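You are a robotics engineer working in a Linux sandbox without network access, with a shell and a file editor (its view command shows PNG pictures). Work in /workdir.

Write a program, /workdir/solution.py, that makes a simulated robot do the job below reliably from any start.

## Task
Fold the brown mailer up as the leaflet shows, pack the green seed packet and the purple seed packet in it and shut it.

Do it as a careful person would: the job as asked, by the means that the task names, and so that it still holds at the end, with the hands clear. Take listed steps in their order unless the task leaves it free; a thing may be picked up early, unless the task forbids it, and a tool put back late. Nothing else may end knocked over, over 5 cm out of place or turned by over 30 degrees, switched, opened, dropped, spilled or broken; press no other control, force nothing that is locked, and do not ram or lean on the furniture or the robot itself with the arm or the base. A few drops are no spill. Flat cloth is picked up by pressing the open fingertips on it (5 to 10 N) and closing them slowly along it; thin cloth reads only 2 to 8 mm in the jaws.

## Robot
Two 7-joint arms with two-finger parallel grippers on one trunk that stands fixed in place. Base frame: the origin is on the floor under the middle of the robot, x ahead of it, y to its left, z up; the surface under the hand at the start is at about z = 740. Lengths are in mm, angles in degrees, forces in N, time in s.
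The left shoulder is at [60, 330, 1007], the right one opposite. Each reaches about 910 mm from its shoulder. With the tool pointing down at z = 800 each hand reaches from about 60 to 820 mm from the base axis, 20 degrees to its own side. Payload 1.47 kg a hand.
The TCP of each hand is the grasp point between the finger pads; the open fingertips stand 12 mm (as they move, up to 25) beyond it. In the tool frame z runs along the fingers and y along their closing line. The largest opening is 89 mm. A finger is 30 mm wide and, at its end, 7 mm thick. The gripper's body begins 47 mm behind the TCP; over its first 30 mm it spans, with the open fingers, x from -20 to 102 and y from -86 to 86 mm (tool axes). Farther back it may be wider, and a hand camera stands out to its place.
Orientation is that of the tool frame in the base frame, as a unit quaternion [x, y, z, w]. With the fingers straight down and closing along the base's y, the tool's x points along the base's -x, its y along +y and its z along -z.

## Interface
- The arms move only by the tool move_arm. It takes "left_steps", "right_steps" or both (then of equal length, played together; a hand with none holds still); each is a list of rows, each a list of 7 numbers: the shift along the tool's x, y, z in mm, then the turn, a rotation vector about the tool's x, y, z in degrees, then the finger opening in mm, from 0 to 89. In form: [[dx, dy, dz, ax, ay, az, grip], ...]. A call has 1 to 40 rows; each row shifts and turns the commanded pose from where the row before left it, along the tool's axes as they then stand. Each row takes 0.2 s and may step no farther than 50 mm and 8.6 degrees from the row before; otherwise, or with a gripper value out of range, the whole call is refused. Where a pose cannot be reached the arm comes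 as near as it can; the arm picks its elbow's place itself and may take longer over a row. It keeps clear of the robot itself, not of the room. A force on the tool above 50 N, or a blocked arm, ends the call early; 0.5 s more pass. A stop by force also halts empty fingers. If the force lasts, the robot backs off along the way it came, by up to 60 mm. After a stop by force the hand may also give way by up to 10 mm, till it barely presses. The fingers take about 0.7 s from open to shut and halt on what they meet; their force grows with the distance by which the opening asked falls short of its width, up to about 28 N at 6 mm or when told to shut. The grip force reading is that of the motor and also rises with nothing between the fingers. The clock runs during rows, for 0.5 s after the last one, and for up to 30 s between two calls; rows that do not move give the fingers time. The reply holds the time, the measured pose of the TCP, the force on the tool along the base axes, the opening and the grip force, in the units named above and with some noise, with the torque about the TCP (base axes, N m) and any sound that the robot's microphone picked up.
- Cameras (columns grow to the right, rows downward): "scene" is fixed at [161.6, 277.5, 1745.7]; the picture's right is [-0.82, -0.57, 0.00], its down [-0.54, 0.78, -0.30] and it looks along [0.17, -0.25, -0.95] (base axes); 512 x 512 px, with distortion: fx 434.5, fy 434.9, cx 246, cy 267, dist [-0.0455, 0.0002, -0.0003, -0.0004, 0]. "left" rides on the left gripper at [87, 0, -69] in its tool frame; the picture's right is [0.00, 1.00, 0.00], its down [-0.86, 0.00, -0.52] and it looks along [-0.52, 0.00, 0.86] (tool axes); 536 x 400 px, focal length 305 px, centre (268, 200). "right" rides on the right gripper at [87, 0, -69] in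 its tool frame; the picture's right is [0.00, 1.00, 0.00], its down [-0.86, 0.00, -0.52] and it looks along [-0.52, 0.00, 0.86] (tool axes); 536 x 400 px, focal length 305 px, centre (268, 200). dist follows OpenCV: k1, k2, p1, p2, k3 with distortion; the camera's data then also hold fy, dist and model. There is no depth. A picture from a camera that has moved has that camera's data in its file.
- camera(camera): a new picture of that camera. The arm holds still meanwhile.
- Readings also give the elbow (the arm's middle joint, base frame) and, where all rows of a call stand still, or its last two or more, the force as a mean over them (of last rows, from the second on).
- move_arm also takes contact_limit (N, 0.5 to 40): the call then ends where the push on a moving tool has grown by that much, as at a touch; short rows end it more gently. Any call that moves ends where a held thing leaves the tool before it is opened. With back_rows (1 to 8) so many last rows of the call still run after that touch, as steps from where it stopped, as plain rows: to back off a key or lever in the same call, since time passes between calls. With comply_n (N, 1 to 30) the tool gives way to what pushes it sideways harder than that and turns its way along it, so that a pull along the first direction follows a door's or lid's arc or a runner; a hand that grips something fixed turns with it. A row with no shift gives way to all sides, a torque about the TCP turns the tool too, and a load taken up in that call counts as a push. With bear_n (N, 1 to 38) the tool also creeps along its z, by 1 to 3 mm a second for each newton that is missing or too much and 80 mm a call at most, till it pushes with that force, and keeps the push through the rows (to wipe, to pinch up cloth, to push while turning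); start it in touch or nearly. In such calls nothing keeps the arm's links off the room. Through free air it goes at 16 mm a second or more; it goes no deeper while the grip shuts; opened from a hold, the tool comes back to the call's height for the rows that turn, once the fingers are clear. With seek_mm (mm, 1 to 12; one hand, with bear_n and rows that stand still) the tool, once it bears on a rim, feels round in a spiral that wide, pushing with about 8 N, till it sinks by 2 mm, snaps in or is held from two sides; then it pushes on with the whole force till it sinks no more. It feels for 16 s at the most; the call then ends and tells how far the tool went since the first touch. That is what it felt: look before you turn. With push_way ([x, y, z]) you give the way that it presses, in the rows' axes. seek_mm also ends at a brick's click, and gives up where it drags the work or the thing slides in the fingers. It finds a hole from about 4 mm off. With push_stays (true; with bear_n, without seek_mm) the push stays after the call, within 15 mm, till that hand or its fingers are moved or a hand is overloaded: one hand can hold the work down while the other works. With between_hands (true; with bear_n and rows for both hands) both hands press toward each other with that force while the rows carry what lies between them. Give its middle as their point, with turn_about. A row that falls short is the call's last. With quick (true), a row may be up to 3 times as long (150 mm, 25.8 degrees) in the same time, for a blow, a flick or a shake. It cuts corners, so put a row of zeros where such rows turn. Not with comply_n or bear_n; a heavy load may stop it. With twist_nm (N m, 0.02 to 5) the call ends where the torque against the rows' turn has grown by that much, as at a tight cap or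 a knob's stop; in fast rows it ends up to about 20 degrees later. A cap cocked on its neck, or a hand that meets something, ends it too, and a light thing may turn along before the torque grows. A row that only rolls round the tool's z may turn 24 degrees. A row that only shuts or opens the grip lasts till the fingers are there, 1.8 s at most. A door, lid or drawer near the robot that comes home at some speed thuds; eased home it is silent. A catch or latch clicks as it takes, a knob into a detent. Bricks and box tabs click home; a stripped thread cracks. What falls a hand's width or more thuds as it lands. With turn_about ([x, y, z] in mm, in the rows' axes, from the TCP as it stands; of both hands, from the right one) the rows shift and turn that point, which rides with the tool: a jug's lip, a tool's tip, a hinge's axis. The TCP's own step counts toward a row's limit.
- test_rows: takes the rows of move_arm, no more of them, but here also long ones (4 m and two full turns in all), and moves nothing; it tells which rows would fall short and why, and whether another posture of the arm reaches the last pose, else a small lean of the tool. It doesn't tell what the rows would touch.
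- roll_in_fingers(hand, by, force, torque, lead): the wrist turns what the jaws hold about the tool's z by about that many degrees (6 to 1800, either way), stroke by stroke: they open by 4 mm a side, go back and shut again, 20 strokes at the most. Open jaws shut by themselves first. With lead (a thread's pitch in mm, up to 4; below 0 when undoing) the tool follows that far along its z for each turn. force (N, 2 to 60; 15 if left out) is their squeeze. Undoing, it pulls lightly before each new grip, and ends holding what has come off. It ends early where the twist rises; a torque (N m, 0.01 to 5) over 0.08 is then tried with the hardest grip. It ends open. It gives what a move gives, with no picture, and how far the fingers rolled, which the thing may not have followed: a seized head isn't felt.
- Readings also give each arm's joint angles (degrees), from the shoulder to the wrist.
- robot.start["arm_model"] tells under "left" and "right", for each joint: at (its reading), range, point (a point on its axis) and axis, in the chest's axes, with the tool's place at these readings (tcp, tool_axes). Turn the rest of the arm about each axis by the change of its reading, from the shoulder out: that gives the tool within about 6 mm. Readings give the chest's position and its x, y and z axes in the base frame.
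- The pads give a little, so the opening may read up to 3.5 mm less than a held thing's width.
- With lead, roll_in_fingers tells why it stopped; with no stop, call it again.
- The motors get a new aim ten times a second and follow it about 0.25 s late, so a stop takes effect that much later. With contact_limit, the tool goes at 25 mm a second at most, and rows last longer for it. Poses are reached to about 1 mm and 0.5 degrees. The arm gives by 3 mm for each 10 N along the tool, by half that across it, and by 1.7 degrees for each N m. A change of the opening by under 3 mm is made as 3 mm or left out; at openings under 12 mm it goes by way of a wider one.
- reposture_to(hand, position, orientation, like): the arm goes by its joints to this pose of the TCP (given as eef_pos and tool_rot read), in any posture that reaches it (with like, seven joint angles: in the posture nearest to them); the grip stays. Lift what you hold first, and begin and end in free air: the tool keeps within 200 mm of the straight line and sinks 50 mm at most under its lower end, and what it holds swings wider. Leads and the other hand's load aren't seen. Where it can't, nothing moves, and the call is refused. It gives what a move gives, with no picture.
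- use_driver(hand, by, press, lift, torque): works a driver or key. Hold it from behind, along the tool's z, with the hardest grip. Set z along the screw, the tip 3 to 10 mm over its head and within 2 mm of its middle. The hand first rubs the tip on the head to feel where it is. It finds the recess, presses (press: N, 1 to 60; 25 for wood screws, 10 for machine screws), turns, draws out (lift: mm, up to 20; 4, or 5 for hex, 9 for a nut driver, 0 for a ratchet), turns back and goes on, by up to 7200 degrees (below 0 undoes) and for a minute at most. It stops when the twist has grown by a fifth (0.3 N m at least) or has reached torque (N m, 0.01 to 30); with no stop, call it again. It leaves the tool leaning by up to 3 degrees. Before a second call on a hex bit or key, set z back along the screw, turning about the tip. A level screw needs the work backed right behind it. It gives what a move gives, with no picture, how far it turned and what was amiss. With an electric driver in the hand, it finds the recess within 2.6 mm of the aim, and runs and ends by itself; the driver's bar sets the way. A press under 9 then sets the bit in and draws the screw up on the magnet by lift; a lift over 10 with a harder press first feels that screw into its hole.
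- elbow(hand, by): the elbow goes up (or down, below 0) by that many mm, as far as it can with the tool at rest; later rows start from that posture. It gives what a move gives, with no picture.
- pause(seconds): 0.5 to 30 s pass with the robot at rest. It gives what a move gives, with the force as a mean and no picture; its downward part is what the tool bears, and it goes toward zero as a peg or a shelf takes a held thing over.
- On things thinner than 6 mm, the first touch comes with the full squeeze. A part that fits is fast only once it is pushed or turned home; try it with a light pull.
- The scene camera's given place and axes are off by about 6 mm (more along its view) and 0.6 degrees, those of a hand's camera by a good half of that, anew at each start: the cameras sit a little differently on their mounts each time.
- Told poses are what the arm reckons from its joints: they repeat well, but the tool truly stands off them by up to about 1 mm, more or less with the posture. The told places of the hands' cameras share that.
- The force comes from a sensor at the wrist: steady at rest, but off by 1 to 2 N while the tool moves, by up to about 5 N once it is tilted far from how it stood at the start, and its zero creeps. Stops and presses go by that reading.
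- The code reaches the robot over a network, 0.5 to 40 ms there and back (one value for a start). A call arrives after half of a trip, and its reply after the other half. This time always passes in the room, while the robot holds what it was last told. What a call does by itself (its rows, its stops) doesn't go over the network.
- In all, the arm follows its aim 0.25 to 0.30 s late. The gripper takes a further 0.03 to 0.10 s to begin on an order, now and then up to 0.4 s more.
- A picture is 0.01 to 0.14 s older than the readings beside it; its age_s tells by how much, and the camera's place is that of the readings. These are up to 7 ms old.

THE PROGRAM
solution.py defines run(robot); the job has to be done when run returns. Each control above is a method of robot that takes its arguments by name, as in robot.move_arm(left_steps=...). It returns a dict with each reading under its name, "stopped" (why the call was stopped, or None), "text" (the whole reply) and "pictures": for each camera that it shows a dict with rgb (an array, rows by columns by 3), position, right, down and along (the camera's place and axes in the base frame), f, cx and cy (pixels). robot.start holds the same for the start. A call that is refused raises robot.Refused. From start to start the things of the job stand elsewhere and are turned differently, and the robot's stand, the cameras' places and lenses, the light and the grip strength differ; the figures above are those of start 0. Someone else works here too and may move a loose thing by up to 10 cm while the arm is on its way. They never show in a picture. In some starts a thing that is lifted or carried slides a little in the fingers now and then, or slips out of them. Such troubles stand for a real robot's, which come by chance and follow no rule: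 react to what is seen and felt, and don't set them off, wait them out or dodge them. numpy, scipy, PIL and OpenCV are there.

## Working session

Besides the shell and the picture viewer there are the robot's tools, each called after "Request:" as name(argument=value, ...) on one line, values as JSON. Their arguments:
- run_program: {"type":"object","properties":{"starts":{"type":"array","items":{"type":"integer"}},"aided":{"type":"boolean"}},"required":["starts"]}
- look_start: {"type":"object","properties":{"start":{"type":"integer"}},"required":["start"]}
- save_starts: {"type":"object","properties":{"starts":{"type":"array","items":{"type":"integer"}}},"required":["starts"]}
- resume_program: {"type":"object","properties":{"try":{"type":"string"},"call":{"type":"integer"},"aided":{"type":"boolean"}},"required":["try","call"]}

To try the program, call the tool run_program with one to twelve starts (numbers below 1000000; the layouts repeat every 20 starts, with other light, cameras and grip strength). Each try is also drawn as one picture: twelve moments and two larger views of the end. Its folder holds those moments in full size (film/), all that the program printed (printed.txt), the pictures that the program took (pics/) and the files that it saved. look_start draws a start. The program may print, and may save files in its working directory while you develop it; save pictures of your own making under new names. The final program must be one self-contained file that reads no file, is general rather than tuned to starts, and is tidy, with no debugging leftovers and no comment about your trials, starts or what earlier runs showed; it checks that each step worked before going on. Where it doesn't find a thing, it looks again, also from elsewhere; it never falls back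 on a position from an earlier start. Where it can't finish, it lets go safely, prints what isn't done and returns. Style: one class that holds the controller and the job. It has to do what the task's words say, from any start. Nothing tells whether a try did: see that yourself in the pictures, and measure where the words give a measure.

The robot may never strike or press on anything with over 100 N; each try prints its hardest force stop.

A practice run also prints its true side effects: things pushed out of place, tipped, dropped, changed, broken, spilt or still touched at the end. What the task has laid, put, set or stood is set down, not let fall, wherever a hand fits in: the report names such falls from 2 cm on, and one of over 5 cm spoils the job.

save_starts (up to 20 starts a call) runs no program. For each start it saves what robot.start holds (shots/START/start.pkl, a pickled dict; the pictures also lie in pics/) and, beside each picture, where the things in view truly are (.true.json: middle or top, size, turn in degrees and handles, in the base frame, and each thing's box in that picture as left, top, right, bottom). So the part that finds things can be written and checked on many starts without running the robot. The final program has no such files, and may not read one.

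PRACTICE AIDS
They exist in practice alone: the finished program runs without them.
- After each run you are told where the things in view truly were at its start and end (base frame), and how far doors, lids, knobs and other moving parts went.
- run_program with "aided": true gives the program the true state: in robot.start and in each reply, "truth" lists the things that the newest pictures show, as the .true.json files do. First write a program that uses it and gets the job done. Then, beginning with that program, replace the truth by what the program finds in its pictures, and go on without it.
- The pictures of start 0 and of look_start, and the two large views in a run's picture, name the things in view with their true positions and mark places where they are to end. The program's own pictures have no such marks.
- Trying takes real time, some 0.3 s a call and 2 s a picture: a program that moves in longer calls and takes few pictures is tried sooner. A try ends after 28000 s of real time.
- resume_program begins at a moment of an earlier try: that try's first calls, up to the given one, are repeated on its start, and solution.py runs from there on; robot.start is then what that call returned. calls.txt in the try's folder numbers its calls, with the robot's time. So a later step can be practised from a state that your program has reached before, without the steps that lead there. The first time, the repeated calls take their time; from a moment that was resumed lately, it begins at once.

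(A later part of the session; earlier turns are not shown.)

```bash
cd /workdir; cat src/d_vision.py src/d2_finding.py; python dev/mk2.py fails=4
```

```text
    # ----------------------------------------------------------------------------- seeing

    def snap(self, hand):
        """A picture of a hand's camera, once the arm has settled, with what is needed to measure in it."""
        self.call('pause', seconds=0.5)
        picture = self.call('camera', camera=hand)['pictures'][hand]
        view = dict(picture, hand=hand, hands=[hand_boxes(self.measured(h)) for h in SIGN],
                    axes=np.array([picture['right'], picture['down'], picture['along']]))
        return self.develop(view)

    def develop(self, view):
        """Adds maps of card, table, the flutes in cut edges and the packets' colours to a view."""
        rgb = cv2.GaussianBlur(np.float32(view['rgb']), (0, 0), 0.7) * self.white[view['hand']]
        red, green, blue = cv2.split(np.float32(rgb))
        light = red + green + blue + 1
        warmth, greenness = (red - blue) / light, green / light
        plain = (greenness > 0.29) & (greenness < 0.43) & (light > 90)
        slope_y, slope_x = np.gradient(np.log(light + 40))
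        a, b, c = (cv2.GaussianBlur(q, (0, 0), 1.6) for q in (slope_x ** 2, slope_x * slope_y, slope_y ** 2))
        corners = np.sqrt(np.maximum((a + c) / 2 - np.hypot((a - c) / 2, b), 0))
        view.update(warmth=warmth,
                    card=np.float32(plain & (warmth > 0.08)),
                    table=np.float32(plain & (warmth < -0.04) & (blue - red > 9)),
                    flutes=np.float32(np.clip(corners / 0.04 - 0.25, 0, 2)),
                    green=np.float32((green > 1.1 * red + 5) & (green > 1.15 * blue + 5) & (light > 80)),
                    purple=np.float32((red > 1.03 * green + 3) & (blue > 1.1 * green + 8) & (light > 60)))
        return view

    def project(self, view, points, mount=None):
        """Pixels of base-frame points; mount holds the camera's small shift and turn."""
        mount = self.mount[view['hand']] if mount is None else mount
        seen = (points - view['position']) @ view['axes'].T
        seen = seen + np.cross(np.radians(mount[3:]), seen) + mount[:3]
        x, y = np.moveaxis(np.clip(seen[..., :2] / np.maximum(seen[..., 2:], 1e-3), -2, 2), -1, 0)
        if view.get('dist') is not None:
            k1, k2, p1, p2, k3 = view['dist']
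            r2 = x * x + y * y
            grow = 1 + r2 * (k1 + r2 * (k2 + r2 * k3))
            x, y = (x * grow + 2 * p1 * x * y + p2 * (r2 + 2 * x * x),
                    y * grow + 2 * p2 * x * y + p1 * (r2 + 2 * y * y))
        return np.stack([x * view['f'] + view['cx'], y * view.get('fy', view['f']) + view['cy']], -1) - 0.5

    def shape(self, place=None, angles=None):
        """The panels' rotations and shifts in the base frame."""
        x, y, yaw = self.place if place is None else place
        rotations, shifts = folded(self.angles if angles is None else angles)
        return turn(Z, yaw) @ rotations, shifts @ turn(Z, -yaw) + vec(x, y, self.table)

    def edges(self, view, shape, among=slice(None)):
        """The outline samples that a view shows: those against the table, and fluted ones facing it.

        Returns their panels, flat points, pixels, outward directions in the picture, and which of
        them stand against the table.
        """
        panels, flat = EDGE_PANEL[among], EDGE_POINT[among]
        eye, points = vec(*view['position']), carried(shape, panels, flat)
        outward, face = np.einsum('nij,nj->ni', shape[0][panels], EDGE_NORMAL[among]), shape[0][panels, :, 2]
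        distance, rays = np.linalg.norm(points - eye, axis=1), unit(points - eye)
        across = unit(np.cross(np.cross(face, outward), rays))
        across *= np.where(dot(across, outward) < 0, -1, 1)[:, None]
        behind = card_depth(shape, eye, unit(points + 4.5 * across - eye))
        fluted = EDGE_FLUTED[among] & (dot(outward, rays) < -0.7) & (behind > distance + 8) & (distance > 120)
        free = np.isinf(behind) & ~fluted
        shown = (free | fluted) & (card_depth(shape, eye, rays) > distance - 5)
        for boxes in view['hands']:
            shown &= box_depth(boxes, eye, rays, 3) > distance
        flat = flat + np.outer(free * np.sign(dot(across, face)), Z * CARD / 2)
        points = carried(shape, panels, flat)
        pixels = self.project(view, points)
        shown &= np.all((pixels > 6) & (pixels < vec(*view['flutes'].shape[::-1]) - 7), axis=1)
        normals = unit(self.project(view, points + across) - pixels)
        return panels[shown], flat[shown], pixels[shown], normals[shown], free[shown]

    @staticmethod
    def match_edges(view, pixels, normals, free, span):
        """How far out from each pixel the picture's edge lies, and whether there is one."""
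        steps = np.arange(-span - 3, span + 3.1, 0.5)
        line = pixels[:, None] + steps[:, None] * normals[:, None]
        warmth, card, table, flutes = (sample(view[key], line) for key in ('warmth', 'card', 'table', 'flutes'))
        border = np.clip((warmth[:, 4:-8] - warmth[:, 8:-4]) / 0.16, 0, None) * card[:, :-12] * table[:, 12:]
        strength = np.where(free[:, None], border, flutes[:, 6:-6])
        steps = steps[6:-6]
        best = (strength * (1 - 0.4 * np.abs(steps) / span)).argmax(1)
        weight = strength ** 2 * (np.abs(steps - steps[best, None]) <= 1.5) + 1e-9
        return weight @ steps / weight.sum(1), strength[np.arange(len(best)), best] > 0.3

    def fit(self, views, spans=(9, 5, 3), calibrate=False):
        """Adjusts the mailer's place and fold angles, or the camera mounts, to the views' edges.

        Returns the share of the edges in view that the pictures bear out.
        """
        bent = [n for n in NAMES if self.angles[n] or (n == 'lid' and self.angles['back wall'])]
        names = [] if calibrate else [n for n in bent if n not in self.locked]
        hands = list(SIGN) if calibrate else []
        values = np.r_[self.place, [self.angles[n] for n in names], np.ravel([self.mount[h] for h in hands])]
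        prior = np.r_[values[:3 + len(names)], np.zeros(6 * len(hands))]
        leeway = np.r_[50, 50, 30, [2.5] * len(names), [3, 3, 6, 0.4, 0.4, 0.4] * len(hands)]

        def unpack(v):
            return (v[:3], {**self.angles, **dict(zip(names, v[3:]))},
                    {**self.mount, **dict(zip(hands, v[3 + len(names):].reshape(-1, 6)))})

        def misses(v):
            place, angles, mount = unpack(v)
            shape = self.shape(place, angles)
            return np.concatenate([
                dot(self.project(view, carried(shape, panels, flat), mount[view['hand']]) - targets, normals)
                for view, panels, flat, targets, normals in matches])

        for span in spans:
            matches, expected = [], 0
            for view in views:
                panels, flat, pixels, normals, free = self.edges(view, self.shape())
                offset, found = self.match_edges(view, pixels, normals, free, span)
                targets = pixels + offset[:, None] * normals
                matches.append((view, panels[found], flat[found], targets[found], normals[found]))
                known = sum(sample(view[key], pixels + 4 * normals) for key in ('card', 'table')) > 0.5
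                expected += (found | known).sum()
            miss = misses(values)
            if len(miss) < 30:
                return 0.0
            slopes = np.column_stack([(misses(values + 0.01 * e) - miss) / 0.01 for e in np.eye(len(values))])
            change = np.zeros(len(values))
            for width in np.linspace(span, span / 3, 6):
                weight = 0.3 / (1 + ((miss + slopes @ change) / width) ** 2) ** 2
                change = np.linalg.solve(slopes.T * weight @ slopes + np.diag(leeway ** -2.0),
                                         (prior - values) / leeway ** 2 - slopes.T * weight @ miss)
            values = values + change
            self.place, self.angles, self.mount = unpack(values)
        return (np.abs(misses(values)) < 1.5).sum() / expected

    def search(self, views, middle, extent):
        """Moves the mailer to the place within middle +- extent where it covers card best."""
        points = carried(folded(self.angles), FACE_PANEL[::2], FACE_POINT[::2])
        maps = [cv2.blur(1.5 * view['card'] - 0.5 * view['table'] - 0.5, (7, 7)) for view in views]
        for extent, step in ((extent, (20, 20, 12)), ((20, 20, 12), (5, 5, 3))):
            places = middle + grid(*(np.arange(-e, e + 1, s) for e, s in zip(extent, step)))
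            scores = [sum(sample(image, self.project(view, spread(points, part) + self.table * Z), -0.4).sum(1)
                          for view, image in zip(views, maps))
                      for part in np.array_split(places, len(places) // 2000 + 1)]
            middle = places[np.concatenate(scores).argmax()]
        self.place = vec(*middle[:2], wrap(middle[2]))

    def silhouette(self, view, solids):
        """The pixels covered by convex solids, each given by its corners."""
        covered = np.zeros(view['card'].shape, np.uint8)
        for corners in solids:
            cv2.fillConvexPoly(covered, cv2.convexHull(np.int32(16 * self.project(view, corners))), 1, shift=4)
        return covered > 0

    def scan(self, view, name, low, high):
        """Sets a fold's angle to the one between low and high that the view bears out best."""
        hands = np.vstack([box_points(boxes, CORNERS) for boxes in view['hands']]).reshape(-1, 8, 3)
        ahead = ((hands - view['position']) @ view['axes'][2]).min(1) > 10
        evidence = (2 * view['card'] - 1) * ~self.silhouette(view, hands[ahead])
        among = np.isin(EDGE_PANEL, hanging_on(name))
        angles, scores = np.arange(low, high + 1, 2.0), []
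        for angle in angles:
            shape = self.shape(angles={**self.angles, name: angle})
            _, _, pixels, _, free = self.edges(view, shape, among)
            flutes = np.minimum(sample(view['flutes'], pixels[~free]), 1) - 0.5
            covered = self.silhouette(view, [corners @ rotation.T + shift
                                             for corners, rotation, shift in zip(PANEL_CORNERS, *shape)])
            scores.append(flutes.sum() + evidence[covered].sum() / 20 - 0.03 * abs(angle - self.angles[name]))
        self.angles[name] = angles[np.argmax(scores)]

    def glance(self, hand, *folds):
        """Measures the mailer from where the hand stands; folds are (name, low, high) to search.

        False, with nothing changed, if the picture doesn't bear the result out.
        """
        view = self.snap(hand)
        place, angles = self.place, dict(self.angles)
        for moved_away in (False, True):
            if moved_away:
                self.search([view], place, (120, 120, 48))
            self.fit([view], (14, 7))
            for name, low, high in folds:
                self.scan(view, name, low, high)
            if self.fit([view]) > 0.55:
                self.note_packets([view])
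                return True
            self.place, self.angles = place, dict(angles)
        return False

    def look(self, hand, *folds):
        """Measures the mailer from above, trying other places if need be."""
        s = SIGN[hand]
        eyes = [(-15, 110 * s, 330), (-100, 130 * s, 330), (-15, 200 * s, 320), (-150, 40 * s, 360), (90, 160 * s, 350)]
        if not self.duty[OTHER[hand]]:
            self.withdraw(OTHER[hand])
        for first in range(3):
            poses = [self.world(looking(vec(*eye), (0, 35 * s, 20), azimuth * s))
                     for eye in eyes[first:] + eyes[:first] for azimuth in (90, 50, 0, -45)]
            self.travel(hand, *(pose for pose, spare in zip(poses, self.spare(hand, poses)) if spare > 15))
            if self.glance(hand, *folds):
                return
        raise RuntimeError('the mailer is not seen as it should be')

    def overview(self, sides, x=440):
        """Pictures of the table from high up, each hand at the given y."""
        views = []
        for hand, y in sides.items():
            eye = vec(x, y, self.table + 450)
            self.travel(hand, *(looking(eye, eye - Z, azimuth, 89) for azimuth in (0, 30, -30)))
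            views.append(self.snap(hand))
            self.set_grip(hand, 0)
            views.append(self.snap(hand))
        return views

    def survey(self):
        """Finds the flat blank, calibrates both cameras on it, and maps the table."""
        views = []
        self.place = None
        for hand in SIGN:
            self.straighten(hand, self.home(hand))
        for left, right, x in ((270, -150, 440), (80, -330, 520), (450, 20, 520)):
            views += self.overview({'right': right, 'left': left} if right < 0 else {'left': left, 'right': right}, x)
            self.search(views[::2], vec(450, 50, 0), (280, 460, 180))
            if self.fit(views[::2], (14, 12, 9, 6, 4), calibrate=True) > 0.6:
                break
            self.place, self.mount = None, {hand: np.zeros(6) for hand in SIGN}
        else:
            raise RuntimeError('no flat mailer in sight')
        self.angles = dict.fromkeys(NAMES, 0.0)
        for hand in SIGN:
            self.withdraw(OTHER[hand])
            shoulder, middle = self.arms[hand]['point'][0], self.world((vec(60, 0, 330), np.eye(3), 0))[0]
            away = (middle - shoulder) * (1, 1, 0)
            eye = middle - max(0, np.linalg.norm(away) - 560) * unit(away)
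            for way in (-1, 1):
                self.travel(hand, *(looking(eye, eye - Z, bearing(away) + way * a) for a in (70, 50, 30)))
                views.append(self.snap(hand))
        self.balance(views)
        self.survey_views = views
        self.calibrate()
        self.blocked[:] = True
        self.note_packets(views)
        self.map_table(views)

    def balance(self, views):
        """Takes each camera's colour cast out, by the colour of the card."""
        points = carried(self.shape(), FACE_PANEL, FACE_POINT)
        for hand in SIGN:
            colours = []
            for view in (v for v in views if v['hand'] == hand):
                pixels = self.project(view, points)
                pixels = np.round(pixels[sample(view['card'], pixels) > 0.99]).astype(int)
                colours += list(view['rgb'][pixels[:, 1], pixels[:, 0]])
            if len(colours) > 50:
                self.white[hand] = vec(175, 145, 103) / np.median(colours, axis=0)
        for view in views:
            self.develop(view)

    def calibrate(self):
        if self.fit(self.survey_views, (12, 9, 6, 4, 3), calibrate=True) < 0.75:
            self.mount = {hand: np.zeros(6) for hand in SIGN}
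            raise RuntimeError('the pictures of the blank do not agree')

    def map_table(self, views):
        """Marks as blocked all that no view shows to be bare table, mailer or packet."""
        floor = np.dstack([MAP_POINTS, np.full(self.blocked.shape, self.table)])
        bare = np.any([sample(view['table'], self.project(view, floor)) > 0.9 for view in views], axis=0)
        bare = cv2.morphologyEx(np.uint8(bare), cv2.MORPH_OPEN, np.ones((2, 2), np.uint8)) > 0
        own = distance_to(map_of(np.vstack([mailer_points(self.shape())]
                                           + [packet_points(p) for p in self.packets.values()]))) < 13
        free = cv2.morphologyEx(np.uint8(bare | own), cv2.MORPH_CLOSE, np.ones((5, 5), np.uint8))
        parts = cv2.connectedComponents(free)[1]
        free = parts == map_value(parts, self.place)
        top = cv2.fillConvexPoly(np.zeros(free.shape, np.uint8), cv2.convexHull(cv2.findNonZero(np.uint8(free & bare))), 1)
        # Between the robot and the table's front edge there is neither table nor obstacle.
        front = np.where(top.any(0), top.argmax(0), len(top))
        front = np.minimum(front, np.median(front[front < len(top)]) + 4)
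        self.support = distance_to(top == 0) > 8
        self.blocked = ~free & (np.arange(len(top))[:, None] > front + 1)
        self.heights = self.height_map(0)

    def height_map(self, margin):
        """How high the hands must keep: things near free table count as low, those further in as tall."""
        inside = distance_to(distance_to(self.blocked) > margin)
        return np.where(inside > 0, np.clip(1.4 * inside, 100, 260), -2.0)

    def with_packets(self, heights, margin=5):
        held = list(self.load.values()) + self.packed
        loose = [packet_points(place) for colour, place in self.packets.items() if colour not in held]
        if not loose:
            return heights
        return np.maximum(heights, np.where(distance_to(map_of(np.vstack(loose))) <= margin, PACKET[2], -2))

    def packet_overlap(self, view, outline, middle, axes):
        """Intersection over union of a blob's outline and a packet's, as the view would show it."""
        hull = cv2.convexHull(np.float32(self.project(view, middle + (CORNERS * PACKET / 2) @ axes.T)))
        shared = cv2.intersectConvexConvex(hull, outline)[0]
        return shared / (cv2.contourArea(hull) + cv2.contourArea(outline) - shared + 1e-9)

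    @staticmethod
    def blobs(view, colour):
        """Convex outlines of the patches of a colour."""
        mask = cv2.morphologyEx(np.uint8(view[colour]), cv2.MORPH_OPEN, np.ones((2, 2), np.uint8))
        mask = cv2.morphologyEx(mask, cv2.MORPH_CLOSE, np.ones((7, 7), np.uint8))
        hulls = map(cv2.convexHull, cv2.findContours(mask, cv2.RETR_EXTERNAL, cv2.CHAIN_APPROX_SIMPLE)[0])
        return [np.float32(hull) for hull in hulls if cv2.contourArea(hull) > 600]

    @staticmethod
    def climb(score, start, step):
        """The values near start with the best score, and that score."""
        simplex = start + np.vstack([np.zeros(len(start)), np.diag(step)])
        best = minimize(lambda v: -score(v), start, method='Nelder-Mead',
                        options=dict(initial_simplex=simplex, xatol=0.2, fatol=1e-3))
        return best.x, -best.fun

    def in_mailer(self, x, y):
        return (turn(Z, -self.place[2]) @ vec(x - self.place[0], y - self.place[1], 0))[:2]

    def in_box(self, x, y):
        return bool(np.all(np.abs(self.in_mailer(x, y)) < (49, 72)))

    def floor_at(self, x, y):
        """The height of what a packet lies on there."""
        return self.table + self.in_box(x, y) * (CARD + PACKET[2] * len(self.packed))

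    def find_packet(self, view, colour):
        """(match, place) for each packet of a colour that a view shows lying flat, the best first."""
        found = []
        for outline in self.blobs(view, colour):
            corners = outline.reshape(-1, 2)
            middle = corners.mean(0)
            ray = vec(*(middle - (view['cx'], view['cy'])) / view['f'], 1) @ view['axes']
            x, y = self.place[:2]
            for _ in range(2):
                z = self.floor_at(x, y) + PACKET[2] / 2
                x, y, _ = view['position'] + ray * (z - view['position'][2]) / min(ray[2], -0.1)
            ring = middle + (corners - middle) * 1.25
            if sum(sample(view[key], ring) for key in ('table', 'card')).mean() < 0.5 and not self.in_box(x, y):
                continue

            def score(v):
                return self.packet_overlap(view, outline, vec(v[0], v[1], z), turn(Z, v[2]))

            start = max((vec(x, y, yaw) for yaw in range(0, 180, 20)), key=score)
            if score(start) > 0.4:
                place, match = self.climb(score, start, (6, 6, 10))
                if match > (0.7 if self.in_box(x, y) else 0.84):
                    found.append((match, place))
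        return sorted(found, key=lambda f: -f[0])

    def note_packets(self, views):
        """Keeps the places of the loose packets up to date."""
        for colour in COLOURS:
            if colour not in self.packed and colour not in self.load.values():
                found = [f for view in views for f in self.find_packet(view, colour)]
                if found:
                    self.packets[colour] = max(found, key=lambda f: f[0])[1]

    # --------------------------------------------------------------------------- planning

    def postures(self, hand, poses, places):
        """For mailer-frame poses at each place: the degrees to spare, and the arm's links in that frame."""
        turns, origins = turn(Z, places[:, 2])[:, None], places * (1, 1, 0) + self.table * Z
        positions = spread(np.array([p[0] for p in poses]), places) + self.table * Z
        joints, spare = self.solve(hand, positions.reshape(-1, 3),
                                   (turns @ np.array([p[1] for p in poses])).reshape(-1, 3, 3))
        spare = spare.reshape(len(places), -1).min(1)
        spare[np.ptp(joints[:, 6].reshape(len(places), -1), axis=1) > 150] = -1
        links = self.links(hand, joints).reshape(len(places), len(poses), -1, 3)
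        return spare, (links - origins[:, None, None]) @ turns

    def workable(self, hand, strokes, places, least):
        """Those places at which the arms can make the strokes, with so many degrees and mm to spare."""
        for poses, hold in strokes:
            if not len(places):
                break
            spare, links = self.postures(hand, poses, places)
            if hold:
                other_spare, other_links = self.postures(OTHER[hand], [hold], places)
                rooms = [arm_room(hand_boxes(pose), links[:, k], hand_boxes(hold), other_links[:, 0]) - 10
                         for k, pose in enumerate(poses)]
                spare = np.min([spare, other_spare, *rooms], axis=0)
            places = places[spare > least]
        return places

    def is_flat(self):
        return self.angles['front wall'] < 45

    def carriers(self, place):
        """The hands that can take the mailer to a place: both while it is flat, else one, or none."""
        places = self.place + np.linspace(0, 1, 4)[:, None] * (place - self.place)
        if self.is_flat():
            return list(SIGN) * (len(self.workable('left', [([slide_hold(1)], slide_hold(-1))], places, 3)) == 4)
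        for hand in sorted(SIGN, key=lambda h: (self.duty[h] != 'pinch', -SIGN[h] * place[1])):
            poses = [self.world(wall_pinch(SIGN[hand], bool(self.packed)), p) for p in places]
            if self.postures(hand, [self.local(pose) for pose in poses], self.place[None])[0][0] > 8:
                return [hand]
        return []

    def best_place(self, step, side, heights, least):
        """(cost, place, points swept) for the nearest place with room and reach for a step, or None."""
        strokes, feet = needs(step, SIGN[side])
        body = np.maximum(mailer_points(folded(self.angles))[::3], (-np.inf, -np.inf, 0))
        cloud = np.vstack([body] + [box_points(hand_boxes(pose), CORNERS)
                                    for poses, hold in strokes for pose in poses + [hold] if pose])
        places = np.vstack([self.place, grid(np.arange(280, 561, 15), np.arange(-200, 361, 15), np.arange(-40, 61, 10))])
        places = places[map_value(self.support, spread(np.c_[feet, np.zeros(len(feet))], places)).all(1)]
        for place in self.shunned:
            places = places[apart(places, place) > 45]
        for points in (cloud[::7], cloud):
            places = places[(points[:, 2] + 1 > map_value(heights, spread(points, places))).all(1)]
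        for batch in np.array_split(places[np.argsort(apart(places, self.place))], len(places) // 60 + 1):
            for place in self.workable(side, strokes, batch, least):
                # On its way the flat blank may turn less than the hands do.
                shares = np.linspace(0, 1, 6)[:, None]
                shares = np.vstack([shares * (1, 1, 1), shares * (0.9, 0.9, 0.6 if self.is_flat() else 1)])
                passed = spread(body, self.place + shares * (place - self.place))
                crossed = (passed[..., 2] < map_value(heights, passed)).sum(1)
                if apart(place, self.place) == 0 or (crossed.max() <= crossed[0] and self.carriers(place)):
                    return apart(place, self.place), place, np.vstack([*passed, spread(cloud, place)[0]])
        return None

    def station(self, step, sides):
        """Puts the mailer where one of these hands can do a step, and returns that hand.

        Packets that leave no such place are moved out of the way first.
        """
        for spare_packets, margin, least in ((True, 10, 15), (True, 8, 9), (False, 10, 12), (False, 3, 6)):
            heights = self.height_map(margin)
            heights = self.with_packets(heights, margin + 3) if spare_packets else heights
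            plans = {side: self.best_place(step, side, heights, least) for side in sides}
            plans = {side: plan for side, plan in plans.items() if plan}
            if plans:
                break
        else:
            raise RuntimeError('there is no room on the table for this step')
        side = min(plans, key=lambda s: plans[s][0] + 60 * (self.duty[s] == 'pinch'))
        cost, place, swept = plans[side]
        if not spare_packets:
            room = distance_to(map_of(swept[swept[:, 2] < PACKET[2] + 8]))
            for colour in list(self.packets):
                if colour not in self.packed and map_value(room, packet_points(self.packets[colour])).min() < 16:
                    self.park(colour, room, place)
        for _ in range(5):
            if cost < 12 or not self.carriers(place):
                break
            self.bring(place)
            cost = apart(self.place, place)
        if cost > 20:
            raise RuntimeError('the mailer does not follow the hands')
        return side
```

Request:
run_program(starts=[102,104,107,111,113,114], aided=true)

```text
start 102: the program ran to its end; ended at 1520 s after 935 calls; force stops 0; side effects: none; picture: runs/065_start102/film.png
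truly, at the start (base frame, mm): brown mailer middle [457.0, 101.0, 741.0], turned -64.0 degrees; seed packet middle [386.0, -119.0, 749.0], turned -129.0 degrees; brown mailer inside top [460.0, 102.0, 743.0], turned -64.0 degrees; seed packet middle [605.0, -161.0, 749.0], turned 127.0 degrees; brown mailer left outer wall middle [409.0, 199.0, 741.0], turned to -0.0 degrees (shut 90.0, open 0.0); brown mailer left wall top middle [395.0, 229.0, 741.0], turned to -0.0 degrees (shut 90.0, open 0.0); brown mailer left back ear middle [485.0, 221.0, 741.0], turned to 0.0 degrees (shut 90.0, open 0.0); drive brush middle [536.0, -273.0, 769.0], turned -90.0 degrees; brown mailer left front ear middle [345.0, 154.0, 741.0], turned to -0.0 degrees (shut 90.0, open 0.0); brown mailer back wall middle [528.0, 135.0, 741.0], turned to -0.0 degrees (shut 90.0, open 0.0); brown mailer left inner wall middle [380.0, 259.0, 741.0], turned to -0.0 degrees (shut 90.0, open 0.0); brown mailer front wall middle [385.0, 66.0, 741.0], turned to 0.0 degrees (shut 90.0, open 0.0); brown mailer left lid wing middle [560.0, 249.0, 741.0], turned to 0.0 degrees (shut 90.0, open 0.0); short brush middle [520.0, -341.0, 769.0], turned -90.0 degrees; roller rest middle [520.0, -306.0, 747.0], turned -90.0 degrees; brown mailer lid middle [598.0, 169.0, 741.0], turned to -0.0 degrees (shut 90.0, open 0.0)
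truly, at the end (base frame, mm): brown mailer middle [514.0, 30.0, 741.0], turned -85.0 degrees; bearing keeper middle [357.0, -456.0, 758.0], turned 0.0 degrees; bearing keeper middle [409.0, -456.0, 758.0], turned 0.0 degrees; divider middle [495.0, 411.0, 789.0], turned 0.0 degrees; splash guard middle [416.0, -590.0, 790.0], turned -90.0 degrees; short slat middle [495.0, 445.0, 770.0], turned 0.0 degrees; corner post middle [415.0, 626.0, 801.0], turned -180.0 degrees; short slat middle [495.0, 479.0, 770.0], turned 0.0 degrees; short slat middle [495.0, 513.0, 770.0], turned 0.0 degrees; fittings board middle [385.0, -568.0, 752.0], turned -90.0 degrees; short slat middle [495.0, 547.0, 770.0], turned 0.0 degrees; short brush middle [520.0, -341.0, 769.0], turned -90.0 degrees; short slat holder middle [495.0, 479.0, 750.0], turned -90.0 degrees; brusher frame middle [557.0, -493.0, 791.0], turned -90.0 degrees; drive brush middle [536.0, -273.0, 769.0], turned -90.0 degrees; roller rest middle [520.0, -306.0, 747.0], turned -90.0 degrees
truly, parts that move: brown mailer left outer wall turns from 90 (shut) to 0 (open) degrees: -0 at the start, -0 to 90.5 on the way, 89.5 at the end; brown mailer left wall top turns from 90 (shut) to 0 (open) degrees: -0 at the start, -0 to 99.6 on the way, 91.5 at the end; brown mailer left back ear turns from 90 (shut) to 0 (open) degrees: 0 at the start, -27.8 to 159.5 on the way, 89.4 at the end; brown mailer left front ear turns from 90 (shut) to 0 (open) degrees: -0 at the start, -27.9 to 163.8 on the way, 89.4 at the end; brown mailer back wall turns from 90 (shut) to 0 (open) degrees: -0 at the start, -0 to 148.2 on the way, 91 at the end; brown mailer left inner wall turns from 90 (shut) to 0 (open) degrees: -0 at the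 start, -0.1 to 109 on the way, 87.8 at the end; brown mailer front wall turns from 90 (shut) to 0 (open) degrees: 0 at the start, 0 to 146.9 on the way, 89.3 at the end; brown mailer left lid wing turns from 90 (shut) to 0 (open) degrees: 0 at the start, 0 to 167.5 on the way, 95.9 at the end
fold the first side: the right side jams
shut the lid: the left hand finds no free way
shut the lid: the left hand met something in its way
shut the lid: the left hand met something in its way
ALL DONE t=1520 cpu=48

start 104: the program ran to its end; ended at 1071 s after 652 calls; force stops 0; side effects: none; picture: runs/065_start104/film.png
truly, at the start (base frame, mm): brown mailer middle [373.0, 126.0, 741.0], turned -78.0 degrees; seed packet middle [265.0, -90.0, 749.0], turned -85.0 degrees; brown mailer inside top [376.0, 127.0, 743.0], turned -78.0 degrees; seed packet middle [440.0, -169.0, 749.0], turned 63.0 degrees; brown mailer left back ear middle [429.0, 237.0, 741.0], turned to 0.0 degrees (shut 90.0, open 0.0); brown mailer back wall middle [450.0, 143.0, 741.0], turned to -0.0 degrees (shut 90.0, open 0.0); brown mailer right inner wall middle [409.0, -46.0, 741.0], turned to -0.0 degrees (shut 90.0, open 0.0); brown mailer left outer wall middle [350.0, 233.0, 741.0], turned to -0.0 degrees (shut 90.0, open 0.0); brown mailer left lid wing middle [508.0, 246.0, 741.0], turned to 0.0 degrees (shut 90.0, open 0.0); brown mailer right wall top middle [402.0, -13.0, 741.0], turned to -0.0 degrees (shut 90.0, open 0.0); drive brush middle [436.0, -273.0, 769.0], turned -90.0 degrees; brown mailer left wall top middle [343.0, 266.0, 741.0], turned to -0.0 degrees (shut 90.0, open 0.0); brown mailer lid middle [527.0, 159.0, 741.0], turned to -0.0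 degrees (shut 90.0, open 0.0); brown mailer left inner wall middle [336.0, 298.0, 741.0], turned to -0.0 degrees (shut 90.0, open 0.0); brown mailer right outer wall middle [395.0, 20.0, 741.0], turned to -0.0 degrees (shut 90.0, open 0.0); brown mailer left front ear middle [276.0, 204.0, 741.0], turned to -0.0 degrees (shut 90.0, open 0.0)
truly, at the end (base frame, mm): brown mailer middle [434.0, 100.0, 741.0], turned -81.0 degrees; seed packet middle [438.0, 98.0, 752.0], turned 99.0 degrees; brown mailer inside top [438.0, 101.0, 743.0], turned -81.0 degrees; seed packet middle [437.0, 99.0, 770.0], turned 98.0 degrees; divider middle [395.0, 411.0, 789.0], turned 0.0 degrees; short slat middle [395.0, 445.0, 770.0], turned 0.0 degrees; short slat middle [395.0, 479.0, 770.0], turned 0.0 degrees; bearing keeper middle [309.0, -456.0, 758.0], turned 0.0 degrees; short slat middle [395.0, 513.0, 770.0], turned 0.0 degrees; bearing keeper middle [257.0, -456.0, 758.0], turned 0.0 degrees; short brush middle [420.0, -341.0, 769.0], turned -90.0 degrees; splash guard middle [316.0, -590.0, 790.0], turned -90.0 degrees; short slat middle [395.0, 547.0, 770.0], turned 0.0 degrees; short slat holder middle [395.0, 479.0, 750.0], turned -90.0 degrees; brusher frame middle [457.0, -493.0, 791.0], turned -90.0 degrees; drive brush middle [436.0, -273.0, 769.0], turned -90.0 degrees
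truly, parts that move: brown mailer left back ear turns from 90 (shut) to 0 (open) degrees: 0 at the start, -20.5 to 157.5 on the way, 89.5 at the end; brown mailer back wall turns from 90 (shut) to 0 (open) degrees: -0 at the start, -0 to 145.3 on the way, 91 at the end; brown mailer right inner wall turns from 90 (shut) to 0 (open) degrees: -0 at the start, -0 to 110.8 on the way, 87 at the end; brown mailer left outer wall turns from 90 (shut) to 0 (open) degrees: -0 at the start, -0 to 90.5 on the way, 89.6 at the end; brown mailer left lid wing turns from 90 (shut) to 0 (open) degrees: 0 at the start, 0 to 162.3 on the way, 94.8 at the end; brown mailer right wall top turns from 90 (shut) to 0 (open) degrees: -0 at the start, -0.7 to 99.1 on the way, 92.3 at the end; brown mailer left wall top turns from 90 (shut) to 0 (open) degrees: -0 at the start, -0 to 99.4 on the way, 93.7 at the end; brown mailer lid turns from 90 (shut) to 0 (open) degrees: -0 at the start, -88.9 to 91.3 on the way, 91.3 at the end
  [477] r FAILS q=0.49 at [412.8 174.6 -39.7] err [-0.2 -2.4  0.3] 
ALL DONE t=1071 cpu=38

start 107: the program ran to its end; ended at 1090 s after 649 calls; force stops 0; side effects: none; picture: runs/065_start107/film.png
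truly, at the start (base frame, mm): brown mailer middle [341.0, 143.0, 741.0], turned -88.0 degrees; seed packet middle [246.0, -73.0, 749.0], turned -6.0 degrees; brown mailer inside top [345.0, 143.0, 743.0], turned -88.0 degrees; seed packet middle [463.0, -40.0, 749.0], turned -101.0 degrees; brown mailer left back ear middle [416.0, 242.0, 741.0], turned to 0.0 degrees (shut 90.0, open 0.0); drive brush middle [436.0, -173.0, 769.0], turned -90.0 degrees; brown mailer left lid wing middle [495.0, 238.0, 741.0], turned to 0.0 degrees (shut 90.0, open 0.0); brown mailer left outer wall middle [337.0, 252.0, 741.0], turned to -0.0 degrees (shut 90.0, open 0.0); brown mailer left wall top middle [336.0, 286.0, 741.0], turned to -0.0 degrees (shut 90.0, open 0.0); brown mailer back wall middle [421.0, 146.0, 741.0], turned to -0.0 degrees (shut 90.0, open 0.0); short brush middle [420.0, -241.0, 769.0], turned -90.0 degrees; brown mailer left inner wall middle [335.0, 319.0, 741.0], turned to -0.0 degrees (shut 90.0, open 0.0); brown mailer lid middle [499.0, 149.0, 741.0], turned to -0.0 degrees (shut 90.0, open 0.0); roller rest middle [420.0, -206.0, 747.0], turned -90.0 degrees; brown mailer right inner wall middle [348.0, -32.0, 741.0], turned to -0.0 degrees (shut 90.0, open 0.0); brown mailer tuck flap middle [573.0, 152.0, 741.0], turned to -0.0 degrees (shut 90.0, open 0.0)
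truly, at the end (base frame, mm): brown mailer middle [435.0, 99.0, 741.0], turned -81.0 degrees; seed packet middle [439.0, 99.0, 752.0], turned 100.0 degrees; brown mailer inside top [439.0, 99.0, 743.0], turned -81.0 degrees; seed packet middle [435.0, 100.0, 770.0], turned 99.0 degrees; splash guard middle [316.0, -490.0, 790.0], turned -90.0 degrees; divider middle [395.0, 511.0, 789.0], turned 0.0 degrees; bearing keeper middle [309.0, -356.0, 758.0], turned 0.0 degrees; bearing keeper middle [257.0, -356.0, 758.0], turned 0.0 degrees; brusher frame middle [457.0, -393.0, 791.0], turned -90.0 degrees; fittings board middle [285.0, -468.0, 752.0], turned -90.0 degrees; short slat middle [395.0, 545.0, 770.0], turned 0.0 degrees; short brush middle [420.0, -241.0, 769.0], turned -90.0 degrees; short slat holder middle [395.0, 579.0, 750.0], turned -90.0 degrees; brown mailer left wall top middle [423.0, 173.0, 802.0], turned to 92.6 degrees (shut 90.0, open 0.0); brown mailer left outer wall middle [423.0, 176.0, 772.0], turned to 89.6 degrees (shut 90.0, open 0.0); roller rest middle [420.0, -206.0, 747.0], turned -90.0 degrees
truly, parts that move: brown mailer left back ear turns from 90 (shut) to 0 (open) degrees: 0 at the start, -21.7 to 156.9 on the way, 89.4 at the end; brown mailer left lid wing turns from 90 (shut) to 0 (open) degrees: 0 at the start, 0 to 159.4 on the way, 92.8 at the end; brown mailer left outer wall turns from 90 (shut) to 0 (open) degrees: -0 at the start, -0.1 to 90.5 on the way, 89.6 at the end; brown mailer left wall top turns from 90 (shut) to 0 (open) degrees: -0 at the start, -0.6 to 99.5 on the way, 92.6 at the end; brown mailer back wall turns from 90 (shut) to 0 (open) degrees: -0 at the start, -0 to 145.7 on the way, 91.1 at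 the end; brown mailer left inner wall turns from 90 (shut) to 0 (open) degrees: -0 at the start, -0 to 107.4 on the way, 86.7 at the end; brown mailer lid turns from 90 (shut) to 0 (open) degrees: -0 at the start, -88.6 to 91.5 on the way, 91.5 at the end; brown mailer right inner wall turns from 90 (shut) to 0 (open) degrees: -0 at the start, -0 to 110.7 on the way, 87.8 at the end
  [611] r FAILS q=0.30 at [434.5  99.8   9.6] err [-0.5  0.8  0.6] L=-40/-40 F=64/66
ALL DONE t=1090 cpu=41

start 111: the program ran to its end; ended at 1221 s after 737 calls; force stops 0; side effects: none; picture: runs/065_start111/film.png
truly, at the start (base frame, mm): brown mailer middle [420.0, 81.0, 741.0], turned -119.0 degrees; seed packet middle [352.0, -237.0, 749.0], turned 80.0 degrees; brown mailer inside top [423.0, 79.0, 743.0], turned -119.0 degrees; seed packet middle [517.0, -215.0, 749.0], turned 7.0 degrees; drive brush middle [486.0, -323.0, 769.0], turned -90.0 degrees; short brush middle [470.0, -391.0, 769.0], turned -90.0 degrees; roller rest middle [470.0, -356.0, 747.0], turned -90.0 degrees; brusher frame middle [507.0, -543.0, 791.0], turned -90.0 degrees; bearing keeper middle [359.0, -506.0, 758.0], turned 0.0 degrees; brown mailer front wall middle [350.0, 119.0, 741.0], turned to 0.0 degrees (shut 90.0, open 0.0); brown mailer right lid wing middle [514.0, -74.0, 741.0], turned to 0.0 degrees (shut 90.0, open 0.0); brown mailer right front ear middle [305.0, 34.0, 741.0], turned to -0.0 degrees (shut 90.0, open 0.0); brown mailer left front ear middle [398.0, 203.0, 741.0], turned to -0.0 degrees (shut 90.0, open 0.0); brown mailer right outer wall middle [367.0, -15.0, 741.0], turned to -0.0 degrees (shut 90.0, open 0.0); brown mailer left outer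 wall middle [473.0, 176.0, 741.0], turned to -0.0 degrees (shut 90.0, open 0.0); bearing keeper middle [307.0, -506.0, 758.0], turned 0.0 degrees
truly, at the end (base frame, mm): brown mailer middle [554.0, 69.0, 741.0], turned -80.0 degrees; divider middle [445.0, 361.0, 789.0], turned 0.0 degrees; bearing keeper middle [307.0, -506.0, 758.0], turned 0.0 degrees; bearing keeper middle [359.0, -506.0, 758.0], turned 0.0 degrees; short slat middle [445.0, 429.0, 770.0], turned 0.0 degrees; short slat middle [445.0, 395.0, 770.0], turned 0.0 degrees; short slat middle [445.0, 463.0, 770.0], turned 0.0 degrees; short brush middle [470.0, -391.0, 769.0], turned -90.0 degrees; drive brush middle [486.0, -323.0, 769.0], turned -90.0 degrees; short slat holder middle [445.0, 429.0, 750.0], turned -90.0 degrees; splash guard middle [366.0, -640.0, 790.0], turned -90.0 degrees; roller rest middle [470.0, -356.0, 747.0], turned -90.0 degrees; brusher frame middle [507.0, -543.0, 791.0], turned -90.0 degrees; fittings board middle [335.0, -618.0, 752.0], turned -90.0 degrees; brown mailer left wall top middle [541.0, 143.0, 802.0], turned to 92.3 degrees (shut 90.0, open 0.0)
truly, parts that move: brown mailer front wall turns from 90 (shut) to 0 (open) degrees: 0 at the start, 0 to 146.8 on the way, 89.3 at the end; brown mailer right lid wing turns from 90 (shut) to 0 (open) degrees: 0 at the start, 0 to 164.9 on the way, 96 at the end; brown mailer right front ear turns from 90 (shut) to 0 (open) degrees: -0 at the start, -27.9 to 158.7 on the way, 89.4 at the end; brown mailer left front ear turns from 90 (shut) to 0 (open) degrees: -0 at the start, -27.9 to 165.5 on the way, 89.4 at the end; brown mailer right outer wall turns from 90 (shut) to 0 (open) degrees: -0 at the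 start, -0.1 to 90.6 on the way, 89.6 at the end; brown mailer left outer wall turns from 90 (shut) to 0 (open) degrees: -0 at the start, -0 to 90.5 on the way, 89.6 at the end; brown mailer right inner wall turns from 90 (shut) to 0 (open) degrees: -0 at the start, -0 to 110 on the way, 86.6 at the end; brown mailer right back ear turns from 90 (shut) to 0 (open) degrees: 0 at the start, -25.2 to 161.9 on the way, 89.4 at the end
fold the second side: the left side jams
ALL DONE t=1221 cpu=39

start 113: the program ran to its end; ended at 768 s after 471 calls; force stops 0; side effects: seed box front is still touched; picture: runs/065_start113/film.png
truly, at the start (base frame, mm): brown mailer middle [366.0, 72.0, 741.0], turned -80.0 degrees; seed packet middle [300.0, -214.0, 749.0], turned -75.0 degrees; brown mailer inside top [370.0, 73.0, 743.0], turned -80.0 degrees; seed packet middle [564.0, -177.0, 749.0], turned -65.0 degrees; brown mailer left back ear middle [425.0, 181.0, 741.0], turned to 0.0 degrees (shut 90.0, open 0.0); brown mailer back wall middle [445.0, 86.0, 741.0], turned to -0.0 degrees (shut 90.0, open 0.0); brown mailer left lid wing middle [505.0, 188.0, 741.0], turned to 0.0 degrees (shut 90.0, open 0.0); divider middle [395.0, 311.0, 789.0], turned 0.0 degrees; brown mailer lid middle [521.0, 100.0, 741.0], turned to -0.0 degrees (shut 90.0, open 0.0); brown mailer left outer wall middle [346.0, 179.0, 741.0], turned to -0.0 degrees (shut 90.0, open 0.0); brown mailer left wall top middle [340.0, 212.0, 741.0], turned to -0.0 degrees (shut 90.0, open 0.0); brown mailer left inner wall middle [334.0, 245.0, 741.0], turned to -0.0 degrees (shut 90.0, open 0.0); brown mailer right back ear middle [460.0, -9.0, 741.0], turned to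 0.0 degrees (shut 90.0, open 0.0); brown mailer tuck flap middle [594.0, 114.0, 741.0], turned to -0.0 degrees (shut 90.0, open 0.0); brown mailer right lid wing middle [537.0, 13.0, 741.0], turned to 0.0 degrees (shut 90.0, open 0.0); short slat middle [395.0, 345.0, 770.0], turned 0.0 degrees
truly, at the end (base frame, mm): brown mailer middle [467.0, 54.0, 742.0], turned -110.0 degrees; seed packet middle [300.0, -214.0, 749.0], turned -75.0 degrees; brown mailer inside top [471.0, 53.0, 743.0], turned -110.0 degrees; seed packet middle [564.0, -177.0, 749.0], turned -65.0 degrees; brown mailer left front ear middle [465.0, 131.0, 771.0], turned to 98.3 degrees (shut 90.0, open 0.0); brown mailer front wall middle [421.0, 71.0, 772.0], turned to 89.4 degrees (shut 90.0, open 0.0); brown mailer left back ear middle [523.0, 114.0, 773.0], turned to 90.9 degrees (shut 90.0, open 0.0); brown mailer left outer wall middle [504.0, 157.0, 742.0], turned to 0.1 degrees (shut 90.0, open 0.0); brown mailer back wall middle [518.0, 36.0, 772.0], turned to 81.7 degrees (shut 90.0, open 0.0); brown mailer left wall top middle [516.0, 189.0, 742.0], turned to 0.1 degrees (shut 90.0, open 0.0); brown mailer right front ear middle [415.0, -7.0, 771.0], turned to 89.1 degrees (shut 90.0, open 0.0); brown mailer left lid wing middle [558.0, 117.0, 849.0], turned to 0.0 degrees (shut 90.0, open 0.0); brown mailer lid middle [528.0, 33.0, 849.0], turned to 0.6 degrees (shut 90.0, open 0.0); brown mailer right back ear middle [472.0, -28.0, 773.0], turned to 88.5 degrees (shut 90.0, open 0.0); brown mailer right inner wall middle [436.0, -32.0, 815.0], turned to 29.4 degrees (shut 90.0, open 0.0); brown mailer left inner wall middle [527.0, 220.0, 742.0], turned to -0.1 degrees (shut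 90.0, open 0.0)
truly, parts that move: brown mailer left back ear turns from 90 (shut) to 0 (open) degrees: 0 at the start, -27.8 to 156.9 on the way, 90.9 at the end; brown mailer back wall turns from 90 (shut) to 0 (open) degrees: -0 at the start, -0 to 148.1 on the way, 81.7 at the end; brown mailer left lid wing turns from 90 (shut) to 0 (open) degrees: 0 at the start, 0 to 1.4 on the way, 0 at the end; brown mailer lid turns from 90 (shut) to 0 (open) degrees: -0 at the start, -1 to 11.3 on the way, 0.6 at the end; brown mailer left outer wall turns from 90 (shut) to 0 (open) degrees: -0 at the start, -0 to 9.8 on the way, 0.1 at the end; brown mailer left wall top turns from 90 (shut) to 0 (open) degrees: -0 at the start, -0 to 0.3 on the way, 0.1 at the end; brown mailer left inner wall turns from 90 (shut) to 0 (open) degrees: -0 at the start, -0.1 to -0 on the way, -0.1 at the end; brown mailer right back ear turns from 90 (shut) to 0 (open) degrees: 0 at the start, -27.8 to 160.7 on the way, 88.5 at the end
fold the first side: the right side jams
  [373] r FAILS q=0.00 at [461.3  55.5 -19.8] err [-1.7 -0.5  0.2] RFE=95/89 RBE=94/88 RIW=18/30
  [377] r FAILS q=0.12 at [461.3  55.5 -19.8] err [-1.7 -0.5  0.2] RFE=95/89 RBE=94/88 RIW=18/30
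  [381] r FAILS q=0.12 at [461.3  55.5 -19.8] err [-1.7  0.5  0.2] RFE=95/89 RBE=94/88 RIW=18/30
fold the first side: the mailer is not seen as it should be
  [403] r FAILS q=0.00 at [461.8  55.5 -19.8] err [-1.2  0.5  0.2] RFE=95/89 RBE=94/88 RIW=18/30
  [407] r FAILS q=0.13 at [461.8  55.5 -19.8] err [-2.2  0.5  0.2] RFE=95/89 RBE=94/88 RIW=18/30
  [411] r FAILS q=0.11 at [461.8  55.5 -19.8] err [-2.2  0.5  0.2] RFE=95/89 RBE=94/88 RIW=18/30
fold the first side: the mailer is not seen as it should be
  [434] r FAILS q=0.00 at [462.8  55.4 -19.8] err [-2.2  0.4  0.2] RFE=95/89 RBE=94/88 RIW=18/30
  [438] r FAILS q=0.15 at [462.8  55.4 -19.8] err [-2.2  0.4  0.2] RFE=95/89 RBE=94/88 RIW=18/30
  [442] r FAILS q=0.08 at [462.8  55.4 -19.8] err [-2.2  0.4  0.2] RFE=95/89 RBE=94/88 RIW=18/30
fold the first side: the mailer is not seen as it should be
  [463] r FAILS q=0.00 at [464.7  54.9 -19.8] err [-2.3 -0.1  0.2] RFE=95/89 RBE=94/88 RIW=18/30
  [467] r FAILS q=0.11 at [464.7  54.9 -19.8] err [-2.3  0.9  0.2] RFE=95/89 RBE=94/88 RIW=18/29
  [471] r FAILS q=0.11 at [464.7  54.9 -19.8] err [-2.3  0.9  0.2] RFE=95/89 RBE=94/88 RIW=18/29
fold the first side: the mailer is not seen as it should be
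too many failures

start 114: the program ran to its end; ended at 897 s after 503 calls; force stops 0; side effects: seed box front is still touched; seed box right side is still touched; picture: runs/065_start114/film.png
truly, at the start (base frame, mm): brown mailer middle [407.0, 93.0, 741.0], turned -118.0 degrees; seed packet middle [383.0, -242.0, 749.0], turned 110.0 degrees; brown mailer inside top [410.0, 91.0, 743.0], turned -118.0 degrees; seed packet middle [493.0, -173.0, 749.0], turned -152.0 degrees; drive brush middle [436.0, -323.0, 769.0], turned -90.0 degrees; brown mailer left outer wall middle [457.0, 189.0, 741.0], turned to -0.0 degrees (shut 90.0, open 0.0); brown mailer right lid wing middle [505.0, -59.0, 741.0], turned to 0.0 degrees (shut 90.0, open 0.0); brown mailer right back ear middle [431.0, -29.0, 741.0], turned to 0.0 degrees (shut 90.0, open 0.0); brown mailer left wall top middle [473.0, 219.0, 741.0], turned to -0.0 degrees (shut 90.0, open 0.0); brown mailer left front ear middle [382.0, 214.0, 741.0], turned to -0.0 degrees (shut 90.0, open 0.0); brown mailer right inner wall middle [325.0, -63.0, 741.0], turned to -0.0 degrees (shut 90.0, open 0.0); brown mailer left back ear middle [521.0, 142.0, 741.0], turned to 0.0 degrees (shut 90.0, open 0.0); brown mailer right wall top middle [341.0, -34.0, 741.0], turned to -0.0 degrees (shut 90.0, open 0.0); brown mailer left inner wall middle [488.0, 248.0, 741.0], turned to -0.0 degrees (shut 90.0, open 0.0); short brush middle [420.0, -391.0, 769.0], turned -90.0 degrees; roller rest middle [420.0, -356.0, 747.0], turned -90.0 degrees
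truly, at the end (base frame, mm): brown mailer middle [466.0, 122.0, 741.0], turned -99.0 degrees; seed packet middle [383.0, -242.0, 749.0], turned 110.0 degrees; brown mailer inside top [470.0, 121.0, 743.0], turned -99.0 degrees; brown mailer right inner wall middle [450.0, 24.0, 833.0], turned to 0.1 degrees (shut 90.0, open 0.0); brown mailer right wall top middle [449.0, 19.0, 800.0], turned to 35.0 degrees (shut 90.0, open 0.0); brown mailer left front ear middle [450.0, 197.0, 771.0], turned to 97.1 degrees (shut 90.0, open 0.0); brown mailer front wall middle [417.0, 129.0, 772.0], turned to 89.7 degrees (shut 90.0, open 0.0); brown mailer right outer wall middle [451.0, 31.0, 769.0], turned to 64.5 degrees (shut 90.0, open 0.0); brown mailer right front ear middle [427.0, 53.0, 771.0], turned to 93.1 degrees (shut 90.0, open 0.0); brown mailer right back ear middle [483.0, 44.0, 772.0], turned to 92.5 degrees (shut 90.0, open 0.0); brown mailer right lid wing middle [505.0, 25.0, 850.0], turned to 1.4 degrees (shut 90.0, open 0.0); brown mailer left back ear middle [507.0, 190.0, 772.0], turned to 90.9 degrees (shut 90.0, open 0.0); brown mailer left outer wall middle [483.0, 229.0, 742.0], turned to 0.4 degrees (shut 90.0, open 0.0); brown mailer back wall middle [516.0, 113.0, 772.0], turned to 86.1 degrees (shut 90.0, open 0.0); brown mailer lid middle [520.0, 113.0, 850.0], turned to 1.3 degrees (shut 90.0, open 0.0); brown mailer left wall top middle [489.0, 263.0, 742.0], turned to -0.2 degrees (shut 90.0, open 0.0)
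truly, parts that move: brown mailer left outer wall turns from 90 (shut) to 0 (open) degrees: -0 at the start, -0.4 to 9.7 on the way, 0.4 at the end; brown mailer right lid wing turns from 90 (shut) to 0 (open) degrees: 0 at the start, 0 to 7 on the way, 1.4 at the end; brown mailer right back ear turns from 90 (shut) to 0 (open) degrees: 0 at the start, -24.7 to 157.7 on the way, 92.5 at the end; brown mailer left wall top turns from 90 (shut) to 0 (open) degrees: -0 at the start, -0.7 to 0.3 on the way, -0.2 at the end; brown mailer left front ear turns from 90 (shut) to 0 (open) degrees: -0 at the start, -26.7 to 167.6 on the way, 97.1 at the end; brown mailer right inner wall turns from 90 (shut) to 0 (open) degrees: -0 at the start, -0 to 9.4 on the way, 0.1 at the end; brown mailer left back ear turns from 90 (shut) to 0 (open) degrees: 0 at the start, -24.7 to 156 on the way, 90.9 at the end; brown mailer right wall top turns from 90 (shut) to 0 (open) degrees: -0 at the start, -0 to 65.4 on the way, 35 at the end
fold the first side: the right hand met something in its way
fold the first side: the right hand met something in its way
fold the first side: the right hand met something in its way
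fold the first side: the right hand met something in its way
fold the first side: the right hand met something in its way
too many failures
```

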